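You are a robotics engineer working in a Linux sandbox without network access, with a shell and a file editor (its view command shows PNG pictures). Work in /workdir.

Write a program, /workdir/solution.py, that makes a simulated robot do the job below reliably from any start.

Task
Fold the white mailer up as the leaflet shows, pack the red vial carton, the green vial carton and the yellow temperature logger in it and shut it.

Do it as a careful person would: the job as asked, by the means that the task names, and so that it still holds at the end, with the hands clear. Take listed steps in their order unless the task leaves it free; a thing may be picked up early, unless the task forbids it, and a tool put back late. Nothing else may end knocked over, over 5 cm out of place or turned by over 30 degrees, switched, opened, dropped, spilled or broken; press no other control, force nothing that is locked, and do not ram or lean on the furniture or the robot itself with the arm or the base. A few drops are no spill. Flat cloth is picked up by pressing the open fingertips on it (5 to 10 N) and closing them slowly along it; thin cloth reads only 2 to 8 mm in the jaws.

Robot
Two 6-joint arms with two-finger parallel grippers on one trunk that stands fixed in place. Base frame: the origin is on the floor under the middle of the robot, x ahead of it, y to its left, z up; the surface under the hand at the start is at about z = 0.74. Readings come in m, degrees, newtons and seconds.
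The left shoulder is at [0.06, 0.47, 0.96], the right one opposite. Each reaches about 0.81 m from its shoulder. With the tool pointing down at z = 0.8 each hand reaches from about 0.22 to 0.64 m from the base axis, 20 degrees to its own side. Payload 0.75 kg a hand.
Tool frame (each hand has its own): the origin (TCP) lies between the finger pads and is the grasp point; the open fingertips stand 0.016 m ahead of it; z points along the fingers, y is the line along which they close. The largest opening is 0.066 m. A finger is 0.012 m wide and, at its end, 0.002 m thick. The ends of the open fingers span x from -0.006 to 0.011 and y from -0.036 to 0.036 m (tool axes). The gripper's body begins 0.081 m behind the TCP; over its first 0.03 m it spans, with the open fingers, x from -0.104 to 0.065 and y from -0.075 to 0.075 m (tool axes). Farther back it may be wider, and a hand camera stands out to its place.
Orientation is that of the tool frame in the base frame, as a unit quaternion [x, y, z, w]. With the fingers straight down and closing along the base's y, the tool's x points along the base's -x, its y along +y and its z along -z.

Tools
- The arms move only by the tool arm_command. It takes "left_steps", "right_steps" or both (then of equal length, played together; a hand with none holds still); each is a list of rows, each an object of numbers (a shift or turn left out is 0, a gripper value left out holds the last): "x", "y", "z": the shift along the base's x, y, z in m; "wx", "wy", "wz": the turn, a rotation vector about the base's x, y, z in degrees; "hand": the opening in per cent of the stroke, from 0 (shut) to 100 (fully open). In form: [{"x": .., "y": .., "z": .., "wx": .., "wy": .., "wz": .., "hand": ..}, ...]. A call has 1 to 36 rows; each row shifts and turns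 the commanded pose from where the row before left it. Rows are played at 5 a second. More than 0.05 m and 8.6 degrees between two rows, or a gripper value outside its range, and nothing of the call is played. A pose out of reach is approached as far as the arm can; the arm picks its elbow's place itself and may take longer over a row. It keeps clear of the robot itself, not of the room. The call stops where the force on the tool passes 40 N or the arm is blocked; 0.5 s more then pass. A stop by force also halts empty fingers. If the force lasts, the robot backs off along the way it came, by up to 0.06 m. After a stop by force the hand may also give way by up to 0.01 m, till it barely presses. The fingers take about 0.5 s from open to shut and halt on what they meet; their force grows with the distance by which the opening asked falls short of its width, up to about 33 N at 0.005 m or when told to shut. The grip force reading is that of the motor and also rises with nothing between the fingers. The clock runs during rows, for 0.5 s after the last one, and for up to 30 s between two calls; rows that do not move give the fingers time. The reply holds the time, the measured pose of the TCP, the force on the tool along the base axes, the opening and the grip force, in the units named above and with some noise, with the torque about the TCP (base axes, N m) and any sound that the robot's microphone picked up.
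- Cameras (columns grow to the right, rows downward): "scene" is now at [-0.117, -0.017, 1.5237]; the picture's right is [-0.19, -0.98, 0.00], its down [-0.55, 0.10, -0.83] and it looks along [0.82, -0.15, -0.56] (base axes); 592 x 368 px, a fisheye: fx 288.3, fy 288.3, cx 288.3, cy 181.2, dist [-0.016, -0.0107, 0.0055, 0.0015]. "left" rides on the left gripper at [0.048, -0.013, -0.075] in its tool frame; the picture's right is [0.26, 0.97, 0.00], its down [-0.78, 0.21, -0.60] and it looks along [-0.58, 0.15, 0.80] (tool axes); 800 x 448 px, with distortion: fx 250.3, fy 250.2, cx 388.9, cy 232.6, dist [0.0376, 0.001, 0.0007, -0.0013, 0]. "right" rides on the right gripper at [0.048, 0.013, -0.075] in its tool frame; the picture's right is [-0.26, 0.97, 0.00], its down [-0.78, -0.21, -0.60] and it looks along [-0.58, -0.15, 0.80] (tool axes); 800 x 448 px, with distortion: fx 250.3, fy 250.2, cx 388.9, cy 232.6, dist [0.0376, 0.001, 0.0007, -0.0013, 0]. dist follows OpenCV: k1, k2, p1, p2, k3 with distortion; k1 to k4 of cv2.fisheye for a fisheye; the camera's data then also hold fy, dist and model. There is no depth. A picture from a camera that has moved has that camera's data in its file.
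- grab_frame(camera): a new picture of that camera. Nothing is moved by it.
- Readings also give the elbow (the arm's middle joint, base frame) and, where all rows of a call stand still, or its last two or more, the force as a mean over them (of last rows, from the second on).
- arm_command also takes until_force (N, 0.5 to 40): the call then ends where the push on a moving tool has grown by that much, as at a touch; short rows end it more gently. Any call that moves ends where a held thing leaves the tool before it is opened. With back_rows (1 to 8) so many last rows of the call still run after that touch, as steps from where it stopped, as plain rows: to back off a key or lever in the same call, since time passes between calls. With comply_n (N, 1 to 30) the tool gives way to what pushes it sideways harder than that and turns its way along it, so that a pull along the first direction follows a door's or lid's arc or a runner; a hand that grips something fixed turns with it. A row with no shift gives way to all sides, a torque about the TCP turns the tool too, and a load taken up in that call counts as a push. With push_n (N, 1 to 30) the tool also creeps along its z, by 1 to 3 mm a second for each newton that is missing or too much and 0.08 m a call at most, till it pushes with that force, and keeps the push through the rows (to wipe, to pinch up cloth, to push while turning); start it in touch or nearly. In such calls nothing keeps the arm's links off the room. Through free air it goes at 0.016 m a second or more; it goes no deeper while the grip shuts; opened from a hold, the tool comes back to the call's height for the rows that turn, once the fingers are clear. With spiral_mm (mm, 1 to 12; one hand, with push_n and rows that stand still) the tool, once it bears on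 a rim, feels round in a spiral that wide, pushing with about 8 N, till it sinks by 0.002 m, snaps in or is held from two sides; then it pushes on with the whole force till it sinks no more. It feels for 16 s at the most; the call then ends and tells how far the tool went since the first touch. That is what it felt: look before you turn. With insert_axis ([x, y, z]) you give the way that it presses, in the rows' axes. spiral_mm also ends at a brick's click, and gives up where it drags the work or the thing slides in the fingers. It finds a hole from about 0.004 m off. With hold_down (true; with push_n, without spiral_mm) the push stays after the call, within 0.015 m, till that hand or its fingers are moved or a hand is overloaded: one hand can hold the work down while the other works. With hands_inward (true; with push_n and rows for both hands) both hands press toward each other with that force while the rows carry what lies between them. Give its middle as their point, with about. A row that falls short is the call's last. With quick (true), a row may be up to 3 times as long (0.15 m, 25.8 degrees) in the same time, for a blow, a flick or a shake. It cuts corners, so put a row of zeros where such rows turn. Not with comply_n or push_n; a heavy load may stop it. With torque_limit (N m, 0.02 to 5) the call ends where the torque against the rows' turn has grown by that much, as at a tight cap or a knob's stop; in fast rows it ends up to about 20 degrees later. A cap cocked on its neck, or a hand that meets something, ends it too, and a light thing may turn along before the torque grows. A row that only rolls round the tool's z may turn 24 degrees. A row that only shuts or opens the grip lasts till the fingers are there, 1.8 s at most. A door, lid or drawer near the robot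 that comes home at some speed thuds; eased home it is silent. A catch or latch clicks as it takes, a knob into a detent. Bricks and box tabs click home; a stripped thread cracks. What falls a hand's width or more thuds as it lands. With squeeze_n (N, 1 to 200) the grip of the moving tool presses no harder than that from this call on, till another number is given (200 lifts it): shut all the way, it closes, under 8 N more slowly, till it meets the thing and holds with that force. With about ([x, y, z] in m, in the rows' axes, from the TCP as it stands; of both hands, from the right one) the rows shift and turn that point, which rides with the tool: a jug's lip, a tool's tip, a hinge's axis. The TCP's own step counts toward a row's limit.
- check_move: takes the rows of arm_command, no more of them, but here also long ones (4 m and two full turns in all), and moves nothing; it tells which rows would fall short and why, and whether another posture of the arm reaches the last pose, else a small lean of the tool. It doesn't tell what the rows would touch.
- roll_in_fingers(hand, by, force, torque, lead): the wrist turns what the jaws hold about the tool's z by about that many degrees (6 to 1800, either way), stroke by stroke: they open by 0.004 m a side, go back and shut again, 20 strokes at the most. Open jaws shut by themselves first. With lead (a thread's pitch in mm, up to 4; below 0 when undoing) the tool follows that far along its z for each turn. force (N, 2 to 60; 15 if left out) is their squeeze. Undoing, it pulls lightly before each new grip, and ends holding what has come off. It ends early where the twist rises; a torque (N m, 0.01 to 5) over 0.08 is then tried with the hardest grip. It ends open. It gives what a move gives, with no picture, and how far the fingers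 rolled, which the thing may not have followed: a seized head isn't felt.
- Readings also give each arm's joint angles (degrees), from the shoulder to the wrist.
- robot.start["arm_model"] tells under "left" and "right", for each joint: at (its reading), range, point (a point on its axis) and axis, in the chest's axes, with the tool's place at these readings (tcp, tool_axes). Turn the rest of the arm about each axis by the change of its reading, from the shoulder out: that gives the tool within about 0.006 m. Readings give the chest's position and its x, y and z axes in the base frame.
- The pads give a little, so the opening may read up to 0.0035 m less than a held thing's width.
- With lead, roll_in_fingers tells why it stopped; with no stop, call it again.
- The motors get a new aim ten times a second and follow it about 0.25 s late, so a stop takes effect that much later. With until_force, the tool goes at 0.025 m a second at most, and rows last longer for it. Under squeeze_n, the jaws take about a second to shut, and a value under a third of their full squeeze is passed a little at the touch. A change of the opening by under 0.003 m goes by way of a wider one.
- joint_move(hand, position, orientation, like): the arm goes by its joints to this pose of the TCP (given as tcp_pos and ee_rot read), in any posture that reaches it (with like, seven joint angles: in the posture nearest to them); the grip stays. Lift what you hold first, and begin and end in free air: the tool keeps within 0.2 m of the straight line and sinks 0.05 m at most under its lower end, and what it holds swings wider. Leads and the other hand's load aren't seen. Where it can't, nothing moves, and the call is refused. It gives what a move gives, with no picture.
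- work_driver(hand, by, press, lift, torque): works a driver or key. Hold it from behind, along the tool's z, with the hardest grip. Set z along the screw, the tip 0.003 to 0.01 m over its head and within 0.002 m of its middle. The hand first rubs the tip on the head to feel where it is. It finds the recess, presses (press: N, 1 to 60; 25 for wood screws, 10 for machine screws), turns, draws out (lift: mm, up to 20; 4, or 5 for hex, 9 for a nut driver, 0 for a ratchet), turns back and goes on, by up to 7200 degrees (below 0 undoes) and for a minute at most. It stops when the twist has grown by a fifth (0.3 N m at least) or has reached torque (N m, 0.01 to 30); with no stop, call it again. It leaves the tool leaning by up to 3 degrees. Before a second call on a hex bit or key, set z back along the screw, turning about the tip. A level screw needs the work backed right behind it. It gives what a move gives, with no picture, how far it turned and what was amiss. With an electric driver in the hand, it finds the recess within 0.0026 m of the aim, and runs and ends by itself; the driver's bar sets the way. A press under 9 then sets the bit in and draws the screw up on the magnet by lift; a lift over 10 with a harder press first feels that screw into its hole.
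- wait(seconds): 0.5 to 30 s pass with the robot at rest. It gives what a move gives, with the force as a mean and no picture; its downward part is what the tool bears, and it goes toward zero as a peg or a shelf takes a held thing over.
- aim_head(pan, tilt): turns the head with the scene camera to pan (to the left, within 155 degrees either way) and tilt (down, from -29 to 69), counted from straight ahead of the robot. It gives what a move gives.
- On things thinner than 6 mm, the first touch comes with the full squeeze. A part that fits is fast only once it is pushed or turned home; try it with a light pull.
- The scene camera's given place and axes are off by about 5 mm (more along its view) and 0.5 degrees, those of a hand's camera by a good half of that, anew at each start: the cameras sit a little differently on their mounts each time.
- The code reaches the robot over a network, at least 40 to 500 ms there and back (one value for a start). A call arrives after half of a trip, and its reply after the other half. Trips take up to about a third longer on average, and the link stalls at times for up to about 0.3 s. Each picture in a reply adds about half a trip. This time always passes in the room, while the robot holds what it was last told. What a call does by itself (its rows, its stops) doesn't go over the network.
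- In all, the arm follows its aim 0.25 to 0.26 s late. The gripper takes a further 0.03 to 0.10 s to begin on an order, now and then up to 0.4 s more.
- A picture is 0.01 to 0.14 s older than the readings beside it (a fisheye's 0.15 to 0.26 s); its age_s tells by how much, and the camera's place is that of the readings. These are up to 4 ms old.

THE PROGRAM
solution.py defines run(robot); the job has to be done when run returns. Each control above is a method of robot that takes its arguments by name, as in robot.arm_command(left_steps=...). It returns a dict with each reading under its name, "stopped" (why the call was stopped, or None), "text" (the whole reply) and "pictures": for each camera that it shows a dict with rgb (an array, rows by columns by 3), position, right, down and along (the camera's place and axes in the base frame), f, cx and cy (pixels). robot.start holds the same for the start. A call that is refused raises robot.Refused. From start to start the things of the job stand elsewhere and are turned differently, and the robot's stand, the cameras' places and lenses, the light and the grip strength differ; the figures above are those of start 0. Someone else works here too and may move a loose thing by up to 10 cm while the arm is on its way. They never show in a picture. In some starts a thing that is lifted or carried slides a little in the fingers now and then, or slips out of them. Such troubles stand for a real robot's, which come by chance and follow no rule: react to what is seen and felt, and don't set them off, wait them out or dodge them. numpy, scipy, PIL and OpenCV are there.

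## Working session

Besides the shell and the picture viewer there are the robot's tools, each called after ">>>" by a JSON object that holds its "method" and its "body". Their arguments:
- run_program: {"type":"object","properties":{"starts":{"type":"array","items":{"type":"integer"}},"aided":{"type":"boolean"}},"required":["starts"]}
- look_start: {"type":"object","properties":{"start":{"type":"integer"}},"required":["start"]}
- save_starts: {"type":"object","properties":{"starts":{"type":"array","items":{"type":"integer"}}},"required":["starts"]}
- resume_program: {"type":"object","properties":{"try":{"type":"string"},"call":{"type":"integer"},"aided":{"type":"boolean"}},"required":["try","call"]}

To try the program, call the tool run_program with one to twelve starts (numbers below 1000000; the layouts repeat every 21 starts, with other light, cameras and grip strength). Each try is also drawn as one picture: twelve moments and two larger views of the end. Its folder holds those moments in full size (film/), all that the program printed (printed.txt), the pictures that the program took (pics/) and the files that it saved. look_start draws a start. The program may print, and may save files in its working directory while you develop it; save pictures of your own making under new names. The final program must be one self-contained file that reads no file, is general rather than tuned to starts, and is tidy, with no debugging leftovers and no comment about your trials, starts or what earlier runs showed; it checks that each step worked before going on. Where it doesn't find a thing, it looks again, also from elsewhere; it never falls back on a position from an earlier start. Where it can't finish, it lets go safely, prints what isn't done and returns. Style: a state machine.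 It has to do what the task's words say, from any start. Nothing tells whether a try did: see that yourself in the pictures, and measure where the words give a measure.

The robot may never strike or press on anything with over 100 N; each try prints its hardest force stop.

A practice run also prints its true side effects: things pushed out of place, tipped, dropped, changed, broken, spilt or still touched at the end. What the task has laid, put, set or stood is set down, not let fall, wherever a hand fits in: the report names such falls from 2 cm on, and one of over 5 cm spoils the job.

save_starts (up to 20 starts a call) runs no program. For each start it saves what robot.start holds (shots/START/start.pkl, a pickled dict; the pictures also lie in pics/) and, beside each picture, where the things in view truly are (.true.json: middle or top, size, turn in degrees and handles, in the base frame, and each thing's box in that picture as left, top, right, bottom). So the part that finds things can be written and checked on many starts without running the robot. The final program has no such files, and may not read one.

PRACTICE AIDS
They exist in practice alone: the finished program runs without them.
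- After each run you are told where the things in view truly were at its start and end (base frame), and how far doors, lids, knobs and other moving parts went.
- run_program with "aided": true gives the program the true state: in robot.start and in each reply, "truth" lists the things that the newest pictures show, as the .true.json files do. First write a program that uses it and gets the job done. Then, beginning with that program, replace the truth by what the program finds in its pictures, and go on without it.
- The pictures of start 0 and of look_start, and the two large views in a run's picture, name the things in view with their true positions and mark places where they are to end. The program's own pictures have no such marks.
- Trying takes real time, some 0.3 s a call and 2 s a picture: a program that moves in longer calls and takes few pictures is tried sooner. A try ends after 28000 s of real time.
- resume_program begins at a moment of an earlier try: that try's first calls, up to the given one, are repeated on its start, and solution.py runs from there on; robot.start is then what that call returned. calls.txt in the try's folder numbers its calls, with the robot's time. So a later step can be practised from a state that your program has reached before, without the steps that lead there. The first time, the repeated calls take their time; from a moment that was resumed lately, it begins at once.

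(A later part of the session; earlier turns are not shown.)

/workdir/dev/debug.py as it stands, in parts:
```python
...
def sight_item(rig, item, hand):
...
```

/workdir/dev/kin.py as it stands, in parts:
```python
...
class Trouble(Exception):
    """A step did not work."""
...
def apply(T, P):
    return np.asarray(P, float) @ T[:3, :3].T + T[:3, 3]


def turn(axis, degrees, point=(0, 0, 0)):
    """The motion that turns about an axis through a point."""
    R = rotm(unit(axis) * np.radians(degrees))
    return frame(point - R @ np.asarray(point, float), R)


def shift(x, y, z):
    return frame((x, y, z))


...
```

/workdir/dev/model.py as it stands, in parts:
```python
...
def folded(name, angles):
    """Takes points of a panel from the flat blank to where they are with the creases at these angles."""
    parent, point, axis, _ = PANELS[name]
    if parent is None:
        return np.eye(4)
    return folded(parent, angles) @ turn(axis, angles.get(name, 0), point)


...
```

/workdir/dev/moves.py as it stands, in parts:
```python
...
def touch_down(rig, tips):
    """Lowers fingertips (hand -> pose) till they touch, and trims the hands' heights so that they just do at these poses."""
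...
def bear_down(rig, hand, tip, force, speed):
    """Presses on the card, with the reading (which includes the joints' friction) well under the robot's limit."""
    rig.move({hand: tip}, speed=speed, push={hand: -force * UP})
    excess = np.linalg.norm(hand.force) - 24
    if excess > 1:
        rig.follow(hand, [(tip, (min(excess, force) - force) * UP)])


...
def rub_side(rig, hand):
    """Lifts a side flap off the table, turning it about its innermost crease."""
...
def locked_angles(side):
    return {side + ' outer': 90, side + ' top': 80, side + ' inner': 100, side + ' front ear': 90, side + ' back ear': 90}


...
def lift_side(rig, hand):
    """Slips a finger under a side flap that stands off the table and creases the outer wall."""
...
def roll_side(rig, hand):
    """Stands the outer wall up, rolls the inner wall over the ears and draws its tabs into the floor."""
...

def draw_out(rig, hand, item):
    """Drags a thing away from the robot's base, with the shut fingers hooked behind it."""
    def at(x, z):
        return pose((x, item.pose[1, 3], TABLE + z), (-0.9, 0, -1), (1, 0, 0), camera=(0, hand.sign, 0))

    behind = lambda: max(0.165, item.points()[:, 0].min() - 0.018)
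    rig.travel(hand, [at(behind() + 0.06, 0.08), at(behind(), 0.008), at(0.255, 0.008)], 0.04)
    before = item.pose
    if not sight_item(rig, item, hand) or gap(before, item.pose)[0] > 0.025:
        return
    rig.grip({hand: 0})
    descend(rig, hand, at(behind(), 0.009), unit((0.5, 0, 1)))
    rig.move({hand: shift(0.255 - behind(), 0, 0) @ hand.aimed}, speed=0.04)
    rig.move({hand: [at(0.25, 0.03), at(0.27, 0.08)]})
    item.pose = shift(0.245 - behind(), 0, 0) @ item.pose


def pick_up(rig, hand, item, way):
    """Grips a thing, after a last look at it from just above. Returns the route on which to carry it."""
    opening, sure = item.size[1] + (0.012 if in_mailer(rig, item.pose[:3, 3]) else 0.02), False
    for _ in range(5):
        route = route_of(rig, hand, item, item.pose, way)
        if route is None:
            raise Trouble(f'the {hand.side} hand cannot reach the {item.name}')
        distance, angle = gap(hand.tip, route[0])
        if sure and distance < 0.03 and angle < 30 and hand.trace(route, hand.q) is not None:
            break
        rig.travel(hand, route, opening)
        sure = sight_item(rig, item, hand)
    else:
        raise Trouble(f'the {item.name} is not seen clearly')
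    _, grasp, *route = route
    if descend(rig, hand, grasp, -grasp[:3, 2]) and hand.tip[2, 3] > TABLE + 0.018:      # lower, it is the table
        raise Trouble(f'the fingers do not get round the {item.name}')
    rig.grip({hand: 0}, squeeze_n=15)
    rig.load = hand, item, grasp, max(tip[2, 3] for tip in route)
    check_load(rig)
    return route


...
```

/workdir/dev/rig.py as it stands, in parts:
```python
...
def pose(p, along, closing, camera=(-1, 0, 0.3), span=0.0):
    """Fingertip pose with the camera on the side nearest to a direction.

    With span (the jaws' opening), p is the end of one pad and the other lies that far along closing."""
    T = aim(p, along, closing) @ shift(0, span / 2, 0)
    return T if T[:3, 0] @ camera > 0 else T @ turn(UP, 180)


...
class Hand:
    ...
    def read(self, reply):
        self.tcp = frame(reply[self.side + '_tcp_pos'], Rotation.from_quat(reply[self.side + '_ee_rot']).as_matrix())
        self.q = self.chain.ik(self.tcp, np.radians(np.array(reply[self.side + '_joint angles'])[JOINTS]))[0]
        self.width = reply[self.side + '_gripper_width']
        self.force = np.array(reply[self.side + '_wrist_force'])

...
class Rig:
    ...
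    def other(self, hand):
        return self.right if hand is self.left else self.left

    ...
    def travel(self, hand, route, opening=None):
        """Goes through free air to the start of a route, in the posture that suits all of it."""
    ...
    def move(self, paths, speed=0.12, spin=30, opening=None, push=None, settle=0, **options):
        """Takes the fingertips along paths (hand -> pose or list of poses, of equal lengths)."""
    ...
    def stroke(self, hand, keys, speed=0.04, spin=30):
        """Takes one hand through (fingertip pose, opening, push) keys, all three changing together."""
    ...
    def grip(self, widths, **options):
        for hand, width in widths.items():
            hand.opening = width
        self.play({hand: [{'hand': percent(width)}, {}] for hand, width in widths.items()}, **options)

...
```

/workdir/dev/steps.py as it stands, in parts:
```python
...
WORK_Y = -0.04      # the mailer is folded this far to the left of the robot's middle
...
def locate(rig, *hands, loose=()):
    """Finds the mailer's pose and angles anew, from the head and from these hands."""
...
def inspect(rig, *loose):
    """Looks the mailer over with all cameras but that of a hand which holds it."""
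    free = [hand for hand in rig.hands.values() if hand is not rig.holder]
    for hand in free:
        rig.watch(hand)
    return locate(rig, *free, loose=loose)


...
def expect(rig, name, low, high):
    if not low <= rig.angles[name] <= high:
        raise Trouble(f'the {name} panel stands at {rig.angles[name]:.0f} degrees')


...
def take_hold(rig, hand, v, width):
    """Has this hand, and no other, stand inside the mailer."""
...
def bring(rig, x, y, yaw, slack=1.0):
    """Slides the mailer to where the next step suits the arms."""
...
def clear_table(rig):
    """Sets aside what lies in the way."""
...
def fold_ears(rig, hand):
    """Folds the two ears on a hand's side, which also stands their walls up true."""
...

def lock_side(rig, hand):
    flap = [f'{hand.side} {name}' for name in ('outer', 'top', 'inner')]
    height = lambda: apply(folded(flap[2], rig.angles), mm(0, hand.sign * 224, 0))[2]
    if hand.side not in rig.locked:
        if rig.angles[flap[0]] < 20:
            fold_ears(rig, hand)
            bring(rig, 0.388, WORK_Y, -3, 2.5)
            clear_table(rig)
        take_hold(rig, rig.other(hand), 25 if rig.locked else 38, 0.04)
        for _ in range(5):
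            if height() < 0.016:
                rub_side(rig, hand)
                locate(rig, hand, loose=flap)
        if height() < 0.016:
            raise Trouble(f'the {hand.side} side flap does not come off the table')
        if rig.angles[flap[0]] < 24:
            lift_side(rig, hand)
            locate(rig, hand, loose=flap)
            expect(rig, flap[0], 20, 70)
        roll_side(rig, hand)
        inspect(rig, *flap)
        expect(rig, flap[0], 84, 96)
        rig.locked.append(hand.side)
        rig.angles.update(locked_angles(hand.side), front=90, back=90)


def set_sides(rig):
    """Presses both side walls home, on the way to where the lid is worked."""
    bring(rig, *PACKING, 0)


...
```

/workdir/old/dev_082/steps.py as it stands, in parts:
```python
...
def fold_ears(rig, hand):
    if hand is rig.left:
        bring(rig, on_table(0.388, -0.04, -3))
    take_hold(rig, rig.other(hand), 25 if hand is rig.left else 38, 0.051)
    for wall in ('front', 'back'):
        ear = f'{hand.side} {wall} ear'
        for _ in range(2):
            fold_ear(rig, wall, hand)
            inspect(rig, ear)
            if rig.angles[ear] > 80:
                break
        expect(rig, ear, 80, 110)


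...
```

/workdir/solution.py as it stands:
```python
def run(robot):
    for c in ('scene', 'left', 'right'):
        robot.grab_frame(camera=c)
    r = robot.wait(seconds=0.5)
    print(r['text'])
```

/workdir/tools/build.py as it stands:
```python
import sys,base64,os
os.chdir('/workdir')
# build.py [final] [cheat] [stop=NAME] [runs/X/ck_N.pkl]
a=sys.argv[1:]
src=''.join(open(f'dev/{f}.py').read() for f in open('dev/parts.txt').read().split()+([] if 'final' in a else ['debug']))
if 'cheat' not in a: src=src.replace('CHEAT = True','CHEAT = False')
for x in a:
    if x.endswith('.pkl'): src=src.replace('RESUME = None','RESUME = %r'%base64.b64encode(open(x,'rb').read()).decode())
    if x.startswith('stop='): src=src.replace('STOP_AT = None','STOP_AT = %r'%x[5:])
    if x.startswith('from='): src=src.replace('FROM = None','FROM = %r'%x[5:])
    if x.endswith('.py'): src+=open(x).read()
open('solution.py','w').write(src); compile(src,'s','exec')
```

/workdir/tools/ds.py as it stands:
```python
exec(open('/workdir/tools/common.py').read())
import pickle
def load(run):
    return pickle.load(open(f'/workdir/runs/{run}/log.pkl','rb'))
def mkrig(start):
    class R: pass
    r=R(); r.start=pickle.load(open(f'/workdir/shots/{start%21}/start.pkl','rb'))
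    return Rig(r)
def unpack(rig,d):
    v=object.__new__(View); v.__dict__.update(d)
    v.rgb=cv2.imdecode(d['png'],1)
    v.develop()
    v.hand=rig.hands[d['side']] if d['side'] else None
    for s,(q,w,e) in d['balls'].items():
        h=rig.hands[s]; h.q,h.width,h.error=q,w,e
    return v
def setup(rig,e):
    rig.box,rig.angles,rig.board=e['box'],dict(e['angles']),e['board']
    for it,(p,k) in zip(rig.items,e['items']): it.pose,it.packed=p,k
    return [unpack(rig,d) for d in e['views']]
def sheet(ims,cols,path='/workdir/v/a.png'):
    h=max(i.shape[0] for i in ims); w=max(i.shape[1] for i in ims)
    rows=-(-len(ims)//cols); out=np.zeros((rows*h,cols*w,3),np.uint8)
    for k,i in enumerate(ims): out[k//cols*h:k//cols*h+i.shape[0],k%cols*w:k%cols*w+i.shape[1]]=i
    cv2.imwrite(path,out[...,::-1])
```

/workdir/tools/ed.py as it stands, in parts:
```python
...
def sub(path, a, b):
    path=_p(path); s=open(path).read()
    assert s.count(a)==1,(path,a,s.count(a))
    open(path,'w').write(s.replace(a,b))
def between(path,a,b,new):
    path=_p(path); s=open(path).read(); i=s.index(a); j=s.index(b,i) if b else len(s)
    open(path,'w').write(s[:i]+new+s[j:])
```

```bash
cd /workdir && python3 - <<'E'
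exec(open('/workdir/tools/ed.py').read())
between('steps', "def lock_side(rig, hand):", "def set_sides(rig):", '''def raise_flap(rig, hand, flap):
    """Gets a side flap off the table, till its outer wall stands up by itself."""
    lies_flat = lambda: apply(folded(flap[2], rig.angles), mm(0, hand.sign * 224, 0))[2] < 0.016
    for _ in range(5):
        if lies_flat():
            rub_side(rig, hand)
            locate(rig, hand, loose=flap)
    if lies_flat():
        raise Trouble(f'the {hand.side} side flap does not come off the table')
    if rig.angles[flap[0]] < 24:
        lift_side(rig, hand)
        locate(rig, hand, loose=flap)
        expect(rig, flap[0], 20, 70)


def lock_side(rig, hand):
    flap = [f'{hand.side} {name}' for name in ('outer', 'top', 'inner')]
    if hand.side in rig.locked:
        return
    if rig.angles[flap[0]] < 20:
        fold_ears(rig, hand)
        bring(rig, 0.388, WORK_Y, -3, 2.5)
        clear_table(rig)
    take_hold(rig, rig.other(hand), 38, 0.04)
    if rig.angles[flap[0]] < 80:
        rig.heard = ''
        raise_flap(rig, hand, flap)
    if 'click' not in rig.heard:
        roll_side(rig, hand)
        inspect(rig, *flap)
    if 'click' not in rig.heard:
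        raise Trouble(f'the tabs of the {hand.side} wall did not click in')
    expect(rig, flap[0], 84, 96)
    rig.locked.append(hand.side)
    rig.angles.update(locked_angles(hand.side), front=90, back=90)


''')
sub('moves', """    for _ in range(2):
        rig.heard = ''
        rig.stroke(hand, roll[:-1])""", """    for _ in range(2):
        rig.stroke(hand, roll[:-1])""")
E
cat tools/ed.py; grep -n "def lock_side" -A3 dev/steps.py; grep -c "def set_sides" dev/steps.py; grep -n "def free_creases" -A12 dev/track.py; python3 tools/build.py "stop=set sides" runs/102_start74/ck_487.pkl
```

```text
def _p(p): return p if '.' in p else f'/workdir/dev/{p}.py'
def sub(path, a, b):
    path=_p(path); s=open(path).read()
    assert s.count(a)==1,(path,a,s.count(a))
    open(path,'w').write(s.replace(a,b))
def between(path,a,b,new):
    path=_p(path); s=open(path).read(); i=s.index(a); j=s.index(b,i) if b else len(s)
    open(path,'w').write(s[:i]+new+s[j:])
260:def lock_side(rig, hand):
261-    flap = [f'{hand.side} {name}' for name in ('outer', 'top', 'inner')]
262-    if hand.side in rig.locked:
263-        return
1
232:def free_creases(rig):
233-    """The creases that no locked side wall holds."""
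234-    held = [f'{side} {name}' for side in rig.locked for name in ('front ear', 'back ear', 'top', 'inner')]
235-    return [name for name in CREASES if name not in held + ['front', 'back'] * bool(held)]
236-
237-
238-# ---------------------------------------------------------------- finding the other things
239-
240-def find_board(view, box):
241-    """How far ahead the leaflet's board stands on the table; the flat blank lies at box."""
242-    x, y = np.arange(0.4, 0.95, 0.003), np.arange(-0.3, 0.21, 0.02)
243-    points = np.stack(np.meshgrid(x, y, TABLE), -1)[:, :, 0]
244-    light = view.sample(view.light, view.project(points))
```

```bash
cd /workdir && python3 - <<'E'
exec(open('/workdir/tools/ed.py').read())
sub('steps', """        rig.heard = ''
        raise_flap(rig, hand, flap)
    if 'click' not in rig.heard:
        roll_side(rig, hand)
        inspect(rig, *flap)
""", """        rig.heard = ''
    if rig.angles[flap[0]] < 24:
        raise_flap(rig, hand, flap)
    roll_side(rig, hand)
    inspect(rig, *flap)
""")
E
python3 tools/build.py "stop=set sides" runs/102_start74/ck_487.pkl
```

```text
(no output)
```

>>> {"method": "resume_program", "body": {"try": "102_start74", "call": 487, "aided": true}}

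```text
start 74: the program ran to its end; ended at 753 s after 62 calls; force stops 0; side effects: mailer is still touched; picture: runs/104_start74/film.png
truly, at the start (base frame, m): white mailer middle [0.29, -0.01, 0.741], turned -104.0 degrees; red vial carton middle [0.209, 0.269, 0.756], turned -80.0 degrees; white mailer inside top [0.294, -0.011, 0.743], turned -104.0 degrees; green vial carton middle [0.331, 0.273, 0.756], turned -120.0 degrees; yellow temperature logger middle [0.456, -0.373, 0.749], turned -79.0 degrees; white mailer right lid wing middle [0.43, -0.152, 0.741], turned to 0.0 degrees (shut 90.0, open 0.0); white mailer right back ear middle [0.344, -0.14, 0.741], turned to 0.0 degrees (shut 90.0, open 0.0); white mailer right outer wall middle [0.26, -0.131, 0.741], turned to -0.0 degrees (shut 90.0, open 0.0); white mailer right wall top middle [0.252, -0.165, 0.741], turned to 0.0 degrees (shut 90.0, open 0.0); white mailer lid middle [0.454, -0.05, 0.741], turned to -0.0 degrees (shut 90.0, open 0.0); white mailer back wall middle [0.373, -0.03, 0.741], turned to -0.0 degrees (shut 90.0, open 0.0); white mailer right inner wall middle [0.244, -0.199, 0.741], turned to 0.0 degrees (shut 90.0, open 0.0); white mailer left wall top middle [0.328, 0.145, 0.741], turned to 0.0 degrees (shut 90.0, open 0.0); white mailer left outer wall middle [0.319, 0.111, 0.741], turned to -0.0 degrees (shut 90.0, open 0.0); white mailer tuck flap middle [0.532, -0.069, 0.741], turned to -0.0 degrees (shut 90.0, open 0.0); white mailer left inner wall middle [0.336, 0.179, 0.741], turned to 0.0 degrees (shut 90.0, open 0.0)
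truly, at the end (base frame, m): white mailer middle [0.38, -0.037, 0.741], turned -92.0 degrees; red vial carton middle [0.251, 0.314, 0.756], turned -1.0 degrees; white mailer inside top [0.384, -0.037, 0.743], turned -92.0 degrees; green vial carton middle [0.506, 0.324, 0.756], turned -89.0 degrees; yellow temperature logger middle [0.512, -0.399, 0.749], turned -89.0 degrees; white mailer right inner wall middle [0.377, -0.124, 0.775], turned to 99.6 degrees (shut 90.0, open 0.0); white mailer right front ear middle [0.348, -0.126, 0.771], turned to 89.5 degrees (shut 90.0, open 0.0); white mailer right back ear middle [0.409, -0.128, 0.773], turned to 89.5 degrees (shut 90.0, open 0.0); white mailer right wall top middle [0.377, -0.127, 0.805], turned to 79.7 degrees (shut 90.0, open 0.0); white mailer front wall middle [0.326, -0.036, 0.773], turned to 91.0 degrees (shut 90.0, open 0.0); white mailer back wall middle [0.435, -0.039, 0.773], turned to 87.7 degrees (shut 90.0, open 0.0); white mailer left inner wall middle [0.382, 0.049, 0.775], turned to 99.4 degrees (shut 90.0, open 0.0); white mailer lid middle [0.474, -0.04, 0.841], turned to -43.3 degrees (shut 90.0, open 0.0); white mailer left outer wall middle [0.382, 0.056, 0.773], turned to 89.6 degrees (shut 90.0, open 0.0); white mailer right lid wing middle [0.471, -0.145, 0.842], turned to 0.9 degrees (shut 90.0, open 0.0); white mailer left wall top middle [0.382, 0.053, 0.805], turned to 79.9 degrees (shut 90.0, open 0.0)
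truly, parts that move: white mailer right lid wing turns from 90 (shut) to 0 (open) degrees: 0 at the start, 0 to 3.5 on the way, 0.9 at the end; white mailer right back ear turns from 90 (shut) to 0 (open) degrees: 0 at the start, -73.7 to 172 on the way, 89.5 at the end; white mailer right outer wall turns from 90 (shut) to 0 (open) degrees: -0 at the start, -0.7 to 90.3 on the way, 89.6 at the end; white mailer right wall top turns from 90 (shut) to 0 (open) degrees: 0 at the start, -0.2 to 97.9 on the way, 79.7 at the end; white mailer lid turns from 90 (shut) to 0 (open) degrees: -0 at the start, -89.9 to 0.8 on the way, -43.3 at the end; white mailer back wall turns from 90 (shut) to 0 (open) degrees: -0 at the start, -0 to 161.8 on the way, 87.7 at the end; white mailer right inner wall turns from 90 (shut) to 0 (open) degrees: 0 at the start, 0 to 110.6 on the way, 99.6 at the end; white mailer left wall top turns from 90 (shut) to 0 (open) degrees: 0 at the start, -0.1 to 98.4 on the way, 79.9 at the end
END set sides 549 Rwing=1 Rbe=90 Router=90 Rtop=80 lid=-43 back=88 Rinner=100 Ltop=80 Louter=90 tuck=-1 Linner=99 Lwing=3 Lbe=90 Lfe=90 front=91 Rfe=90 cpu 6
```

```bash
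cd /workdir && grep "roll_side\|stand_inside\|click" runs/104_start74/trace.txt | grep -v "travel" | cut -c1-150; grep -n "click" runs/104_start74/trace.txt | head; cat tools/dry.py | head -70
```

```text
500 stand_inside/lower L -16,287,199 off -1,0,1 F 6,-1,-5 w65.9 R -1,-39,14 off -1,-1,-6 F 1,-2,4 w39.6
502 take_hold/stand_inside R -1,-38,8 off -1,0,-2 F 0,0,5 w39.6
503 stand_inside/bear_down R -2,-38,5 off -2,0,-0 F 4,5,25 w39.7
504 stand_inside/bear_down R -2,-38,5 off -2,0,-0 F 2,4,24 w39.7
534 lock_side/roll_side L 1,99,78 off 1,2,-4 F -8,8,4 w0.0 Louter=84 Linner=6
535 lock_side/roll_side L -0,76,47 off -0,-1,2 F -9,8,5 w41.8 Ltop=98 Louter=90 Linner=14
536 lock_side/roll_side L 1,79,17 off 1,-1,5 F -12,19,9 w35.1 Linner=58
537 lock_side/roll_side L 2,88,17 off 2,-4,-1 F 16,-22,-4 w8.8 Ltop=70 Linner=110
538 roll_side/grip R -1,-39,5 off -2,0,-0 F -1,0,22 w39.7
539 roll_side/grip L 2,88,17 off 2,-4,-1 F 15,-22,-5 w8.9
540 lock_side/roll_side L 2,89,16 off 2,-3,1 F 7,-10,14 w8.9 Ltop=75 Linner=105
541 lock_side/roll_side L 2,89,15 off 2,-3,2 F 5,-9,16 w8.9 Ltop=80 Linner=100
<542> lock_side/roll_side heard: click, click
542 lock_side/roll_side L 2,88,14 off 2,-4,2 F 5,-7,19 w8.9
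543 lock_side/roll_side L 1,88,14 off -0,-0,-4 F 10,-10,-5 w8.9
544 roll_side/grip L -1,87,14 off -2,-1,-4 F 8,-10,-4 w23.7
545 lock_side/roll_side L -1,93,90 off -1,3,-10 F -1,2,-6 w23.7
50:<542> lock_side/roll_side heard: click, click
exec(open('/workdir/tools/ds.py').read())
import collections, time
BEN=np.array([(0.28,0.44,0.5),(0.95,1.2,0.90)])
REC=collections.defaultdict(lambda:9.0); CUR=['']; COUNT=[0]
def where():
    f,names=sys._getframe(2),[]
    while f:
        if f.f_code.co_name not in ('play','move','stroke','follow','command','jump','go','work','run','<module>','rec','dry','settle','grip'): names.append(f.f_code.co_name)
        f=f.f_back
    return '/'.join(names[:2][::-1])
def rec(rig,h,q):
    c,r=h.balls(q); w=where()
    out={'bench':(np.linalg.norm(c-np.clip(c,*BEN),axis=1)-r).min(),'deck':(np.linalg.norm(c-np.clip(c,*DECK),axis=1)-r).min(),'wall':(c[:,1]+0.615-r).min()}
    pts=[i.points() for i in rig.items if i.pose is not None and not i.packed and not (getattr(rig,'target',None) is i)]
    if pts: out['item']=(cKDTree(np.vstack(pts)).query(c)[0]-r).min()
    for k,v in out.items():
        key=(k,CUR[0],w,h.side[0]); REC[key]=min(REC[key],v)
def setq(h,q): h.q=h.goal=q; h.tcp=h.command=h.chain.fk(q)
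def jump(rig,h,q,halvings=3):
    COUNT[0]+=1
    for p in np.linspace(h.q,q,12): rec(rig,h,p)
    setq(h,q); h.lead=0*q; h.push=np.zeros(3)
GOALS=collections.defaultdict(list); _row_to=Hand.row_to
def row_to(h,goal,lead): GOALS[h].append(goal); return _row_to(h,goal,lead)
Hand.row_to=row_to
def play(rig,rows,**o):
    COUNT[0]+=1
    for h in rows:
        for q in GOALS.pop(h,[]): rec(rig,h,q)
        setq(h,h.goal); h.width=max(h.opening,0.002)
    rig.heard='click'
Rig.jump,Rig.play=jump,play
Rig.look=lambda rig,h=None:None
def locate(rig,*h,loose=()): pass
def notice(rig,i,v): return True
def sight_item(rig,i,h): return True
def check_load(rig): pass
def place_across(rig,i,v): return 1000*apply(inv(rig.box),i.pose[:3,3])[1] if in_mailer(rig,i.pose[:3,3]) else None
_carry,_rub=carry,rub_side
def carry(rig,h,i,way,*a,**k):
    rig.target=i; _carry(rig,h,i,way,*a,**k); rig.target=None
    if not in_mailer(rig,i.pose[:3,3]): CARR.append(f'{i.name[0]}>{i.pose[0,3]:.2f},{i.pose[1,3]:.2f},{yaw_of(i.pose):.0f}')
_room=make_room
def make_room(rig,h,v):
    _room(rig,h,v)
    for c,w in zip(rig.items,(-54,54)): c.pose=rig.box@frame(mm(0,w,3))
def rub_side(rig,h): _rub(rig,h); rig.angles[h.side+' outer']=8
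CARR=[]
def dry(s,jitter=0,seed=0):
    rig=mkrig(s); T={}
    R=np.random.default_rng(seed)
    for c in ('scene','left','right'):
        t=json.load(open(f'/workdir/shots/{s%21}/pics/000_{c}.true.json')); t=t if isinstance(t,list) else t['things']
        T.update({x['name']:x for x in t})
    M=T['white mailer']; rig.box=on_table(*M['centre'][:2],M['yaw']+90); rig.board=0.64
    if abs(yaw_of(rig.box))>90: rig.box=rig.box@turn(UP,180)
    for i in rig.items: i.pose=on_table(*(T[i.name]['centre'][:2]+R.uniform(-1,1,2)*jitter),T[i.name]['yaw']+(jitter>0)*R.uniform(-90,90))
    for h in rig.hands.values():
        h.error=R.normal(0,1,len(ERROR_SIGMA))*ERROR_SIGMA*0.7
        setq(h,h.joints_for(aim(np.maximum(rig.box[:3,3],(0.3,-1,0))+(0,h.sign*0.22,0.14),(0,-h.sign*0.5,-1),(0,1,0)),h.q)[0])
    CARR.clear(); COUNT[0]=0
    for name,step,*a in states(rig)[1:]:
        CUR[0]=name
        try: step(rig,*a)
        except Trouble as t:
            import traceback; print(s,'TROUBLE',name,t,[(f.name,f.lineno) for f in traceback.extract_tb(t.__traceback__)][1:],[(i.pose[:2,3],round(yaw_of(i.pose))) for i in rig.items],[np.degrees(h.q).round() for h in rig.hands.values()]); break
    try:
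        CUR[0]='again'; rig.angles.update(lid=30,tuck=66); shut(rig)
    except Trouble as t:
        import traceback; print(s,'TROUBLE again',t,[(f.name,f.lineno) for f in traceback.extract_tb(t.__traceback__)][1:])
```

```bash
cd /workdir && grep -n "sight_item\|draw_out" runs/102_start81/trace.txt | head -12 | cut -c1-200; grep -n "def sight_item" -A32 dev/track.py; ls runs/102_start81/pics | grep png | tr '\n' ' ' | cut -c1-900
```

```text
40:43 draw_out/travel R -21,-343,78 off -55,-53,-124 F -8,-4,2 w39.7
42:45 draw_out/grip L -28,286,201 off -1,0,1 F 1,0,-0 w65.9 R -20,-343,79 off 1,0,0 F -8,-3,3 w0.0 [yellow 206,-359,9,-58,0]
43:46 draw_out/descend R -91,-340,29 off 1,1,0 F 3,0,5 w0.0
46:49 draw_out/descend R -96,-340,17 off 2,2,-1 F 5,-0,8 w0.0
47:50 draw_out/descend R -96,-340,17 off 3,2,3 F 8,0,20 w0.0
48:51 draw_out/descend R -96,-342,18 off 1,-1,-1 F -2,0,-8 w0.0 [yellow 204,-360,9,-58,0]
49:52 make_ready/draw_out L -29,286,200 off -1,0,-0 F -3,2,-0 w65.9 R -32,-335,18 off 1,0,-1 F -8,-1,4 w0.0
50:53 make_ready/draw_out R -23,-334,80 off -0,-1,0 F 0,0,-6 w0.0
55:60 draw_out/travel L -28,286,201 off -1,0,0 F -2,1,-0 w65.9 R -49,-365,79 off -80,-77,-125 F -8,-3,1 w40.1
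61:68 draw_out/travel L -28,286,201 off -0,0,0 F 0,-0,-1 w65.9 R -70,-330,79 off -101,-42,-123 F -8,-4,2 w39.9
63:70 draw_out/grip R -70,-330,79 off 0,-0,-0 F -2,-1,2 w0.2
64:<71> draw_out/descend right hand out of reach, approached as far as the arm can: row 5 (row 5: the arm would meet the robot's body; short by 0.003 m and 0.0 degrees)
308:def sight_item(rig, item, hand):
309-    """Takes a thing's pose from the hand that is over it, or roughly from the head. Tells whether it is sure."""
310-    fits = []
311-    for camera in (hand, None):
312-        view = rig.look(camera)
313-        patch = coloured(view, item)
314-        if patch:
315-            fits.append(fit_item(item, view, patch, TABLE + CARD * in_mailer(rig, patch[1])))
316-            if camera and fits[0][1] > 0.75:
317-                break
318-    if not fits:
319-        item.pose = None
320-        raise Trouble(f'the {item.name} is gone')
321-    place = max(fits, key=lambda fit: fit[1])[0]
322-    item.pose = place if place[:3, 0] @ item.pose[:3, 0] > 0 else place @ turn(UP, 180)
323-    return camera is hand
324-
325-
326-def in_mailer(rig, point):
327-    return bool((np.abs(apply(inv(rig.box), point)[:2]) < (0.06, 0.093)).all())
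328-
329-
330-def place_across(rig, item, view):
331-    """How far to the left of the mailer's middle a thing lies in it (mm), seen from the head; or None."""
332-    patch = coloured(view, item, label=False)
333-    if patch:
334-        points = apply(inv(rig.box), view.on_plane(patch[0], TABLE + CARD + item.size[2]))
335-        low, high = np.percentile(points[:, 1], (3, 97))
336-        if in_mailer(rig, patch[1]) and high - low < item.size[1] + 0.012:
337-            return 500 * (low + high)
338-    return None
000_left.png 000_right.png 000_scene.png 006_scene.png 008_left.png 011_left.png 013_left.png 017_right.png 020_right.png 022_right.png 030_scene.png 031_left.png 032_right.png 048_scene.png 049_left.png 050_right.png 054_right.png 069_scene.png 070_left.png 071_right.png 074_right.png 078_scene.png 079_left.png 080_right.png 083_right.png 096_scene.png 097_left.png 098_right.png 102_right.png 114_scene.png 115_left.png 116_right.png 120_right.png 132_scene.png 133_left.png 134_right.png 138_right.png 150_scene.png 151_left.png 152_right.png 156_right.png 
```

```bash
cd /workdir && python3 -c "
import cv2,numpy as np
a=cv2.imread('runs/102_start81/pics/054_right.png');b=cv2.imread('runs/102_start81/pics/074_right.png')
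cv2.imwrite('v/a.png',np.hstack([a,b]))"; sed -n 28,42p runs/102_start81/trace.txt | cut -c1-200; ls runs/102_start81/ck*
```

```text
29 slide/touch_down L 13,84,6 off -0,-0,1 F -3,6,6 w0.3 R -12,-84,5 off 1,-0,-0 F -5,-6,7 w0.0
30 slide/touch_down L 14,83,5 off 0,-1,3 F -7,10,13 w0.3 R -11,-83,5 off 2,1,3 F -3,-6,9 w0.0
31 bring/slide L 14,83,6 off 0,-1,2 F 0,-2,7 w0.3 R -11,-83,6 off 3,1,2 F 2,3,8 w0.0
32 bring/slide L 93,25,6 off 1,-0,2 F -13,11,19 w0.3 R 12,-128,5 off 1,-3,1 F -3,1,6 w0.0 [white 328,-40,1,-96,0]
33 bring/slide L 18,83,8 off 3,-1,-1 F -4,3,-3 w0.3 R -11,-88,6 off 1,-1,-3 F 6,6,-8 w0.0
34 bring/slide L 13,85,43 off -0,1,-7 F 8,-8,-8 w0.3 R -15,-84,47 off -2,0,-3 F 4,3,-7 w0.0
35 watch/travel L -50,285,200 off -63,201,152 F 10,-2,-4 w0.3 R -16,-84,47 off -3,0,-3 F 2,3,-8 w0.0
36 travel/grip L -50,285,201 off -0,-0,1 F 1,-1,2 w65.9
37 watch/travel R 51,-285,203 off 64,-201,154 F 9,-0,-6 w0.0
38 travel/grip R 49,-286,203 off -2,-1,1 F 9,-1,-3 w65.5
  #1 q0.96 box 328,-38,-6 moved -3,2,4  ERR -2,3,0.1 
42 travel/grip R 32,-291,203 off -2,-1,1 F 2,1,-5 w39.7
43 draw_out/travel R -21,-343,78 off -55,-53,-124 F -8,-4,2 w39.7
  #2 item yello sure=True moved 25 ERR -0,4,3
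45 draw_out/grip L -28,286,201 off -1,0,1 F 1,0,-0 w65.9 R -20,-343,79 off 1,0,0 F -8,-3,3 w0.0 [yellow 206,-359,9,-58,0]
runs/102_start81/ck_0.pkl
runs/102_start81/ck_101.pkl
runs/102_start81/ck_117.pkl
runs/102_start81/ck_19.pkl
runs/102_start81/ck_71.pkl
runs/102_start81/ck_86.pkl
```

View /workdir/v/a.png

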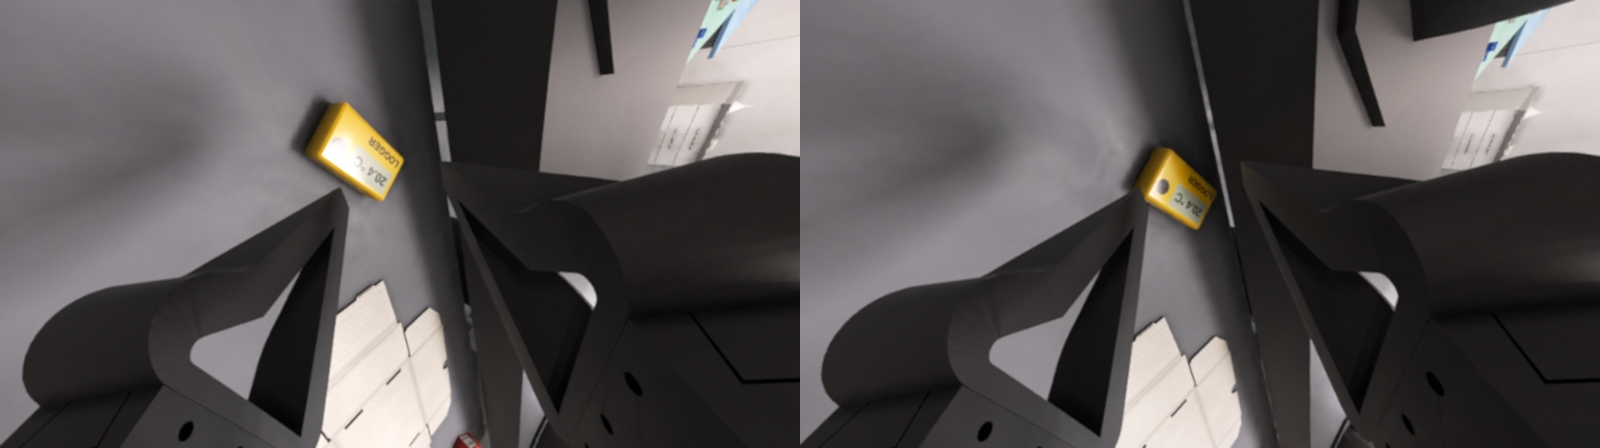

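```bash
cd /workdir && python3 - <<'E'
exec(open('/workdir/tools/ed.py').read())
between('moves', "def draw_out(rig, hand, item):", "def pick_up(", '''def draw_out(rig, hand, item):
    """Drags a thing away from the robot's base, by pressing on the middle of its top (a button lies near one end)."""
    def at(x, z):
        p = x, item.pose[1, 3], TABLE + item.size[2] + z
        return pose(p, (-1.35, 0, -1), (1, 0, 0), camera=(0, hand.sign, 0))

    start = lambda: max(0.17, item.pose[0, 3])
    rig.travel(hand, [at(start() + 0.06, 0.06), at(start(), 0), at(0.28, 0)], 0.04)
    if not any(sight_item(rig, item, hand) for _ in range(3)) or gap(hand.tip, at(start() + 0.06, 0.06))[0] > 0.04:
        return
    rig.grip({hand: 0})
    rig.move({hand: at(start() + 0.004, 0.012)}, speed=0.07, settle=2)
    touch_down(rig, {hand: at(start(), 0.002)})
    bear_down(rig, hand, at(start(), 0.001), 7, 0.003)
    rig.move({hand: at(0.28, 0.001)}, speed=0.04, push={hand: hand.push})
    rig.move({hand: [at(0.28, 0.02), at(0.3, 0.07)]})
    item.pose = shift(0.28 - start(), 0, 0) @ item.pose


''')
sub('track', """    item.pose = place if place[:3, 0] @ item.pose[:3, 0] > 0 else place @ turn(UP, 180)
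    return camera is hand
""", """    at_rest = gap(place, item.pose)[0] < 0.008
    item.pose = place if place[:3, 0] @ item.pose[:3, 0] > 0 else place @ turn(UP, 180)
    return camera is hand and at_rest
""")
E
grep -n "def notice" -A22 dev/track.py; sed -n 120,140p dev/debug.py; grep -h "item .* sure" runs/102_start*/trace.txt | awk '{print $3,$4,$6}' | sort | uniq -c | sort -k4 -n | tr '\n' ';' | cut -c1-1200; grep -n "==\|draw_out\|yellow" runs/102_start79/trace.txt | head -30 | cut -c1-170
```

```text
300:def notice(rig, item, view):
301-    """Whether a picture shows a thing; its pose is taken from there unless it lies about where it was."""
302-    patch = coloured(view, item)
303-    if patch and (item.pose is None or np.hypot(*(patch[1] - item.pose[:3, 3])[:2]) > 0.04):
304-        item.pose = fit_item(item, view, patch)[0]
305-    return bool(patch)
306-
307-
308-def sight_item(rig, item, hand):
309-    """Takes a thing's pose from the hand that is over it, or roughly from the head. Tells whether it is sure."""
310-    fits = []
311-    for camera in (hand, None):
312-        view = rig.look(camera)
313-        patch = coloured(view, item)
314-        if patch:
315-            fits.append(fit_item(item, view, patch, TABLE + CARD * in_mailer(rig, patch[1])))
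316-            if camera and fits[0][1] > 0.75:
317-                break
318-    if not fits:
319-        item.pose = None
320-        raise Trouble(f'the {item.name} is gone')
321-    place = max(fits, key=lambda fit: fit[1])[0]
322-    at_rest = gap(place, item.pose)[0] < 0.008
        d = inv(before) @ rig.box
        s = f"  #{len(LOG) - 1} q{q:.2f} box {I(rig.box[:2, 3] * 1e3)},{yaw_of(rig.box):.0f} moved {I(d[:2, 3] * 1e3)},{yaw_of(d):.0f} " + ' '.join(f'{short(n)}={rig.angles[n]:.0f}' for n in loose)
        if B is not None:
            d = inv(B) @ rig.box
            s += f" ERR {I(d[:2, 3] * 1e3)},{yaw_of(d):.1f} " + ' '.join(f'{short(n)}:{rig.angles[n] - a:+.0f}' for n, a in ang.items() if abs(rig.angles[n] - a) > 4)
        note(s)


def sight_item(rig, item, hand):
    looks, before = [], item.pose
    def spy(h=None): looks.append(Rig.look(rig, h)); return looks[-1]
    rig.look = spy
    try: sure = _sight_item(rig, item, hand)
    finally:
        del rig.look
        entry(rig, 'item', looks, item=item.name)
    d = inv(true_item(item)) @ item.pose if item.name in TRUTH else np.eye(4)
    note(f'  #{len(LOG) - 1} item {item.name[:5]} sure={sure} moved {gap(before, item.pose)[0] * 1e3:.0f} ERR {I(d[:2, 3] * 1e3)},{(yaw_of(d) + 90) % 180 - 90:.0f}')
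    return sure


      1 green sure=True 0;      4 yello sure=False 0;      7 yello sure=True 0;     25 red v moved;      3 green sure=True 1;      4 yello sure=True 1;      5 green sure=True 2;     11 yello sure=True 2;      5 green sure=True 3;      7 yello sure=True 3;      1 yello sure=True 4;      4 green sure=True 4;      1 yello sure=True 5;      2 green sure=True 6;      2 yello sure=True 6;      1 yello sure=True 8;      1 green sure=True 9;      1 green sure=True 18;      1 yello sure=True 25;      1 green sure=True 34;      2 yello sure=True 48;      1 yello sure=True 81;
1:== survey @0 t0
2:1 survey [white 321,-103,1,-108,0] [red 245,258,16,-95,0] [green 493,272,16,-64,0] [yellow 253,-377,9,-103,0]
20:== back wall @19 t29
40:43 draw_out/travel L -65,286,203 off -2,1,2 F 4,-2,-4 w66.0 R 3,-343,78 off -51,-61,-124 F -9,-3,2 w40.1
46:52 draw_out/travel R 3,-343,78 off -55,-59,-125 F -9,-3,2 w40.1
52:61 draw_out/travel L -66,286,204 off -2,0,3 F 3,-0,-3 w66.0 R 3,-342,79 off -55,-59,-125 F -9,-4,1 w40.1
113:129 pick_up/descend R -12,-337,30 off 1,1,0 F 2,2,5 w56.0 [yellow 190,-344,9,-106,0]
114:130 descend/settle [yellow 181,-339,9,-106,0]
120:!! the yellow temperature logger is not held properly
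121:== back wall @135 t176
131:147 draw_out/travel R 1,-341,78 off -56,-56,-128 F -8,-2,4 w39.9
137:155 draw_out/travel R -50,-314,79 off -107,-30,-124 F -6,-4,3 w40.0
139:157 draw_out/grip R -49,-313,79 off 0,1,-0 F -6,-3,4 w0.0
140:<158> draw_out/descend right hand out of reach, approached as far as the arm can: row 5 (row 5: the arm would meet the robot's body; short by 0.005 m and 0.0 degrees)
141:158 draw_out/descend L -59,285,207 off 1,1,1 F 0,-0,-1 w65.9 R -92,-319,33 off 5,2,4 F 4,1,4 w0.0
143:== back wall @158 t211
153:170 draw_out/travel R -50,-313,79 off -107,-29,-124 F -7,-3,2 w39.9
155:172 draw_out/grip L -59,285,208 off -0,0,0 F 2,-0,-1 w65.9 R -50,-313,79 off 0,0,-0 F -6,-3,3 w0.0
156:<173> draw_out/descend right hand out of reach, approached as far as the arm can: row 5 (row 5: the arm would meet the robot's body; short by 0.004 m and 0.0 degrees)
157:173 draw_out/descend R -92,-319,32 off 5,2,3 F 3,1,5 w0.0
159:== back wall @173 t237
169:185 draw_out/travel R -50,-313,79 off -107,-29,-125 F -8,-3,2 w40.1
171:187 draw_out/grip R -49,-313,78 off 1,0,-1 F -1,-1,1 w0.0
172:<188> draw_out/descend right hand out of reach, approached as far as the arm can: row 5 (row 5: the arm would meet the robot's body; short by 0.003 m and 0.0 degrees)
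173:188 draw_out/descend R -92,-319,30 off 4,2,1 F 4,1,5 w0.0
175:== back wall @188 t263
185:200 draw_out/travel R -50,-313,79 off -107,-29,-125 F -7,-3,3 w40.0
187:202 draw_out/grip R -50,-312,78 off 0,0,-0 F -6,-3,2 w0.1
188:<203> draw_out/descend right hand out of reach, approached as far as the arm can: row 5 (row 5: the arm would meet the robot's body; short by 0.004 m and 0.0 degrees)
189:203 draw_out/descend R -92,-318,32 off 4,2,3 F 3,1,4 w0.1
```

```bash
cd /workdir && cat > t/after_clear.py <<'E'

def hold_wall(rig, wall, hand):
    raise Stop
E
python3 tools/build.py runs/102_start79/ck_135.pkl t/after_clear.py; sed -n 169,200p dev/debug.py
```

```text
class Stop(BaseException): pass


def enter(rig, name, troubled):
    STATE[0] = name
    rig.reply = {k: v for k, v in rig.reply.items() if k != 'pictures'}
    with open(f'ck_{rig.robot.n}.pkl', 'wb') as f: _P(f).dump((rig.robot.n, rig, name, TRUTH, troubled))
    note(f"== {name} @{rig.robot.n} t{rig.reply['time']:.0f}")
    if troubled: print(f'@{rig.robot.n}', end=' '); TROUBLES.append(name)
    if name == STOP_AT or len(TROUBLES) > MOST: raise Stop


def run(robot):
    c, rig = Counted(robot), None
    try:
        if RESUME is None:
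            rig, index, troubled = Rig(c), 0, False
            for t in robot.start.get('truth') or []: TRUTH[t['name'].replace('white mailer ', '')] = dict(t, n=0)
        else:
            class U(pickle.Unpickler):
                def persistent_load(s, n): return c if n == 'ROBOT' else globals()[n]
            c.n, rig, name, truth, troubled = U(io.BytesIO(base64.b64decode(RESUME))).load()
            TRUTH.update(truth)
            index = [s[0] for s in states(rig)].index(FROM or name)
        work(rig, index, troubled)
    except Stop: pass
    except Exception: print(_tb.format_exc()[-900:])
    finally:
        print('END', STATE[0], c.n, ' '.join(f"{short(NAMES[n])}={t['now']:.0f}" for n, t in TRUTH.items() if n in NAMES and 'now' in t), f'cpu {_time.process_time():.0f}')
        open('trace.txt', 'w').write('\n'.join(TRACE) + '\n')
        pickle.dump(dict(log=LOG, rows=ROWS, errors={s: h.error for s, h in rig.hands.items()}, arm=robot.start.get('arm_model')), open('log.pkl', 'wb'))
Hand.trim = 0.0
```

>>> {"method": "resume_program", "body": {"try": "102_start79", "call": 135, "aided": true}}

```text
start 79: the program ran to its end; ended at 259 s after 63 calls; force stops 0; side effects: none; picture: runs/105_start79/film.png
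truly, at the start (base frame, m): white mailer middle [0.321, -0.103, 0.741], turned -108.0 degrees; red vial carton middle [0.245, 0.258, 0.756], turned -95.0 degrees; white mailer inside top [0.325, -0.104, 0.743], turned -108.0 degrees; green vial carton middle [0.493, 0.272, 0.756], turned -64.0 degrees; yellow temperature logger middle [0.253, -0.377, 0.749], turned -103.0 degrees; white mailer right back ear middle [0.367, -0.237, 0.741], turned to 0.0 degrees (shut 90.0, open 0.0); white mailer back wall middle [0.403, -0.129, 0.741], turned to -0.0 degrees (shut 90.0, open 0.0); white mailer right outer wall middle [0.283, -0.222, 0.741], turned to -0.0 degrees (shut 90.0, open 0.0); white mailer right lid wing middle [0.451, -0.255, 0.741], turned to 0.0 degrees (shut 90.0, open 0.0); white mailer lid middle [0.483, -0.154, 0.741], turned to -0.0 degrees (shut 90.0, open 0.0); white mailer right wall top middle [0.273, -0.255, 0.741], turned to 0.0 degrees (shut 90.0, open 0.0); white mailer right inner wall middle [0.262, -0.288, 0.741], turned to 0.0 degrees (shut 90.0, open 0.0); white mailer left back ear middle [0.436, -0.02, 0.741], turned to 0.0 degrees (shut 90.0, open 0.0); white mailer front wall middle [0.24, -0.077, 0.741], turned to 0.0 degrees (shut 90.0, open 0.0); white mailer tuck flap middle [0.559, -0.179, 0.741], turned to -0.0 degrees (shut 90.0, open 0.0); white mailer left lid wing middle [0.515, -0.054, 0.741], turned to 0.0 degrees (shut 90.0, open 0.0)
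truly, at the end (base frame, m): white mailer middle [0.335, -0.042, 0.741], turned -101.0 degrees; red vial carton middle [0.262, 0.31, 0.756], turned -180.0 degrees; white mailer inside top [0.339, -0.042, 0.743], turned -101.0 degrees; green vial carton middle [0.527, 0.314, 0.756], turned 0.0 degrees; yellow temperature logger middle [0.277, -0.403, 0.749], turned -89.0 degrees; white mailer right inner wall middle [0.297, -0.232, 0.742], turned to -0.0 degrees (shut 90.0, open 0.0); white mailer left inner wall middle [0.373, 0.149, 0.742], turned to -0.0 degrees (shut 90.0, open 0.0); white mailer right wall top middle [0.304, -0.198, 0.742], turned to -0.0 degrees (shut 90.0, open 0.0); white mailer left wall top middle [0.366, 0.115, 0.742], turned to -0.0 degrees (shut 90.0, open 0.0); white mailer right outer wall middle [0.311, -0.164, 0.742], turned to 0.0 degrees (shut 90.0, open 0.0); white mailer right back ear middle [0.395, -0.17, 0.742], turned to 0.0 degrees (shut 90.0, open 0.0); white mailer left outer wall middle [0.36, 0.081, 0.742], turned to 0.0 degrees (shut 90.0, open 0.0); white mailer left front ear middle [0.275, 0.086, 0.742], turned to 0.0 degrees (shut 90.0, open 0.0); white mailer right lid wing middle [0.481, -0.178, 0.742], turned to 0.1 degrees (shut 90.0, open 0.0); white mailer right front ear middle [0.23, -0.137, 0.742], turned to 0.0 degrees (shut 90.0, open 0.0); white mailer left back ear middle [0.44, 0.054, 0.742], turned to 0.0 degrees (shut 90.0, open 0.0)
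truly, parts that move: white mailer right back ear turns from 90 (shut) to 0 (open) degrees: 0 at the start, 0 to 0 on the way, 0 at the end; white mailer back wall turns from 90 (shut) to 0 (open) degrees: -0 at the start, -0 to -0 on the way, 0 at the end; white mailer right outer wall turns from 90 (shut) to 0 (open) degrees: -0 at the start, -0 to -0 on the way, 0 at the end; white mailer right lid wing turns from 90 (shut) to 0 (open) degrees: 0 at the start, 0 to 0.1 on the way, 0.1 at the end; white mailer lid turns from 90 (shut) to 0 (open) degrees: -0 at the start, -0 to -0 on the way, -0 at the end; white mailer right wall top turns from 90 (shut) to 0 (open) degrees: 0 at the start, 0 to 0 on the way, -0 at the end; white mailer right inner wall turns from 90 (shut) to 0 (open) degrees: 0 at the start, 0 to 0 on the way, -0 at the end; white mailer left back ear turns from 90 (shut) to 0 (open) degrees: 0 at the start, 0 to 0 on the way, 0 at the end
@135 END back wall 198 Rbe=0 back=0 Router=0 Rwing=0 lid=-0 Rtop=-0 Rinner=-0 Lbe=0 front=0 tuck=-0 Lwing=0 Linner=-0 Rfe=0 Louter=0 Ltop=-0 Lfe=0 cpu 10
```

```bash
cd /workdir && grep -v "watch\|travel/grip" runs/105_start79/trace.txt | cut -c1-170 | head -48; cp old/solution102.py /dev/null; python3 tools/build.py runs/102_start81/ck_71.pkl t/after_clear.py
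```

```text
== back wall @135 t176
136 back_off/resume L -61,285,206 off -1,0,-1 F -1,0,-3 w65.9 R -13,-344,8 off 0,-1,-1 F -3,-1,2 w0.2 [white 335,-42,1,-101,0] [red 262,310,16,-180,0] [green 527,314,16,0
137 back_off/resume
138 back_off/grip R -13,-344,8 off 0,0,0 F 0,2,-3 w14.0
139 recover/back_off R -12,-326,80 off 1,1,1 F -0,-1,-8 w14.0
140 recover/back_off R -13,-326,110 off -0,1,1 F 1,-1,-7 w14.0
  #0 q0.97 box 335,-43,-12 moved -0,0,-0 front=1 back=0 lid=-0 tuck=0 Lfe=1 Lbe=0 Louter=1 Ltop=-2 Linner=1 Lwing=0 Rfe=2 Rbe=1 Router=1 Rtop=0 Rinner=-1 Rwing=1 ERR -0,-
147 draw_out/travel R 42,-333,75 off -13,-49,-131 F -9,-2,3 w39.9
  #1 item yello sure=False moved 81 ERR 0,-1,-2
  #2 item yello sure=True moved 0 ERR 1,-1,-2
  #3 q0.97 box 335,-43,-12 moved 0,-0,0  ERR -0,-2,-0.5 
157 draw_out/travel R -34,-311,76 off -92,-27,-128 F -9,-3,2 w40.1
  #4 item yello sure=True moved 1 ERR -1,-2,-3
159 draw_out/grip
160 make_ready/draw_out R -86,-318,30 off 2,1,0 F 3,1,3 w0.4
161 draw_out/settle R -88,-319,29 off -0,1,-1 F 3,1,2 w0.4
162 draw_out/settle R -89,-319,31 off -1,-0,1 F 6,4,-9 w0.4
163 draw_out/touch_down R -89,-318,19 off 2,1,-1 F 4,2,4 w0.4
164 draw_out/touch_down R -90,-318,18 off 1,1,1 F -3,-4,14 w0.4
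165 draw_out/bear_down
166 draw_out/bear_down
167 make_ready/draw_out R 6,-299,21 off -1,0,2 F -11,-1,11 w0.4 [yellow 280,-338,9,-106,0]
168 make_ready/draw_out R 27,-297,85 off 1,-1,-3 F -3,1,-6 w0.4
  #5 q0.96 box 334,-43,-12 moved -0,-0,-0  ERR -0,-2,-0.5 
175 pick_up/travel R 76,-337,123 off 18,-53,-80 F -8,2,2 w55.9
176 pick_up/travel R 2,-318,72 off -74,19,-51 F 9,2,-4 w55.9
  #6 item yello sure=True moved 5 ERR 3,-4,-1
178 pick_up/descend R 2,-307,31 off 0,1,1 F 2,-1,5 w55.9
179 descend/settle R 2,-308,30 off 0,0,-0 F 2,2,5 w55.9
180 pick_up/descend R 3,-305,20 off 1,1,1 F -5,-2,4 w55.9
181 pick_up/descend R 4,-303,14 off 2,1,0 F -5,-3,4 w55.9
182 pick_up/descend R 4,-301,10 off 2,1,1 F -4,-3,5 w55.9
183 pick_up/grip R 5,-301,9 off 3,1,0 F -5,-1,4 w35.4
184 set_aside/carry R 16,-367,49 off 1,-0,-0 F -7,1,1 w35.4 [yellow 278,-403,50,-89,1]
185 carry/descend R 18,-367,31 off 3,-1,0 F 3,-1,4 w35.4 [yellow 280,-404,32,-89,0]
186 descend/settle R 15,-366,30 off 0,1,-1 F 3,-0,2 w35.4 [yellow 277,-402,31,-90,1]
187 descend/settle R 16,-366,32 off 0,1,1 F 6,1,-8 w35.4
188 carry/descend R 16,-365,20 off 0,1,1 F 2,0,6 w35.4 [yellow 277,-401,20,-89,1]
189 carry/descend R 16,-366,14 off 0,0,0 F -0,-1,4 w35.4 [yellow 277,-402,15,-89,1]
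190 carry/descend R 16,-366,9 off 1,0,0 F 2,-2,5 w35.4 [yellow 277,-402,10,-89,0]
191 set_free/grip R 16,-367,9 off 0,-0,0 F -2,1,-0 w41.3
192 carry/set_free R 17,-365,35 off 2,1,1 F -2,0,-8 w41.3
193 carry/set_free R 18,-373,95 off 2,0,2 F -0,1,-8 w41.3
  #7 q0.96 box 334,-43,-12 moved -0,0,0  ERR -0,-2,-0.5 
```

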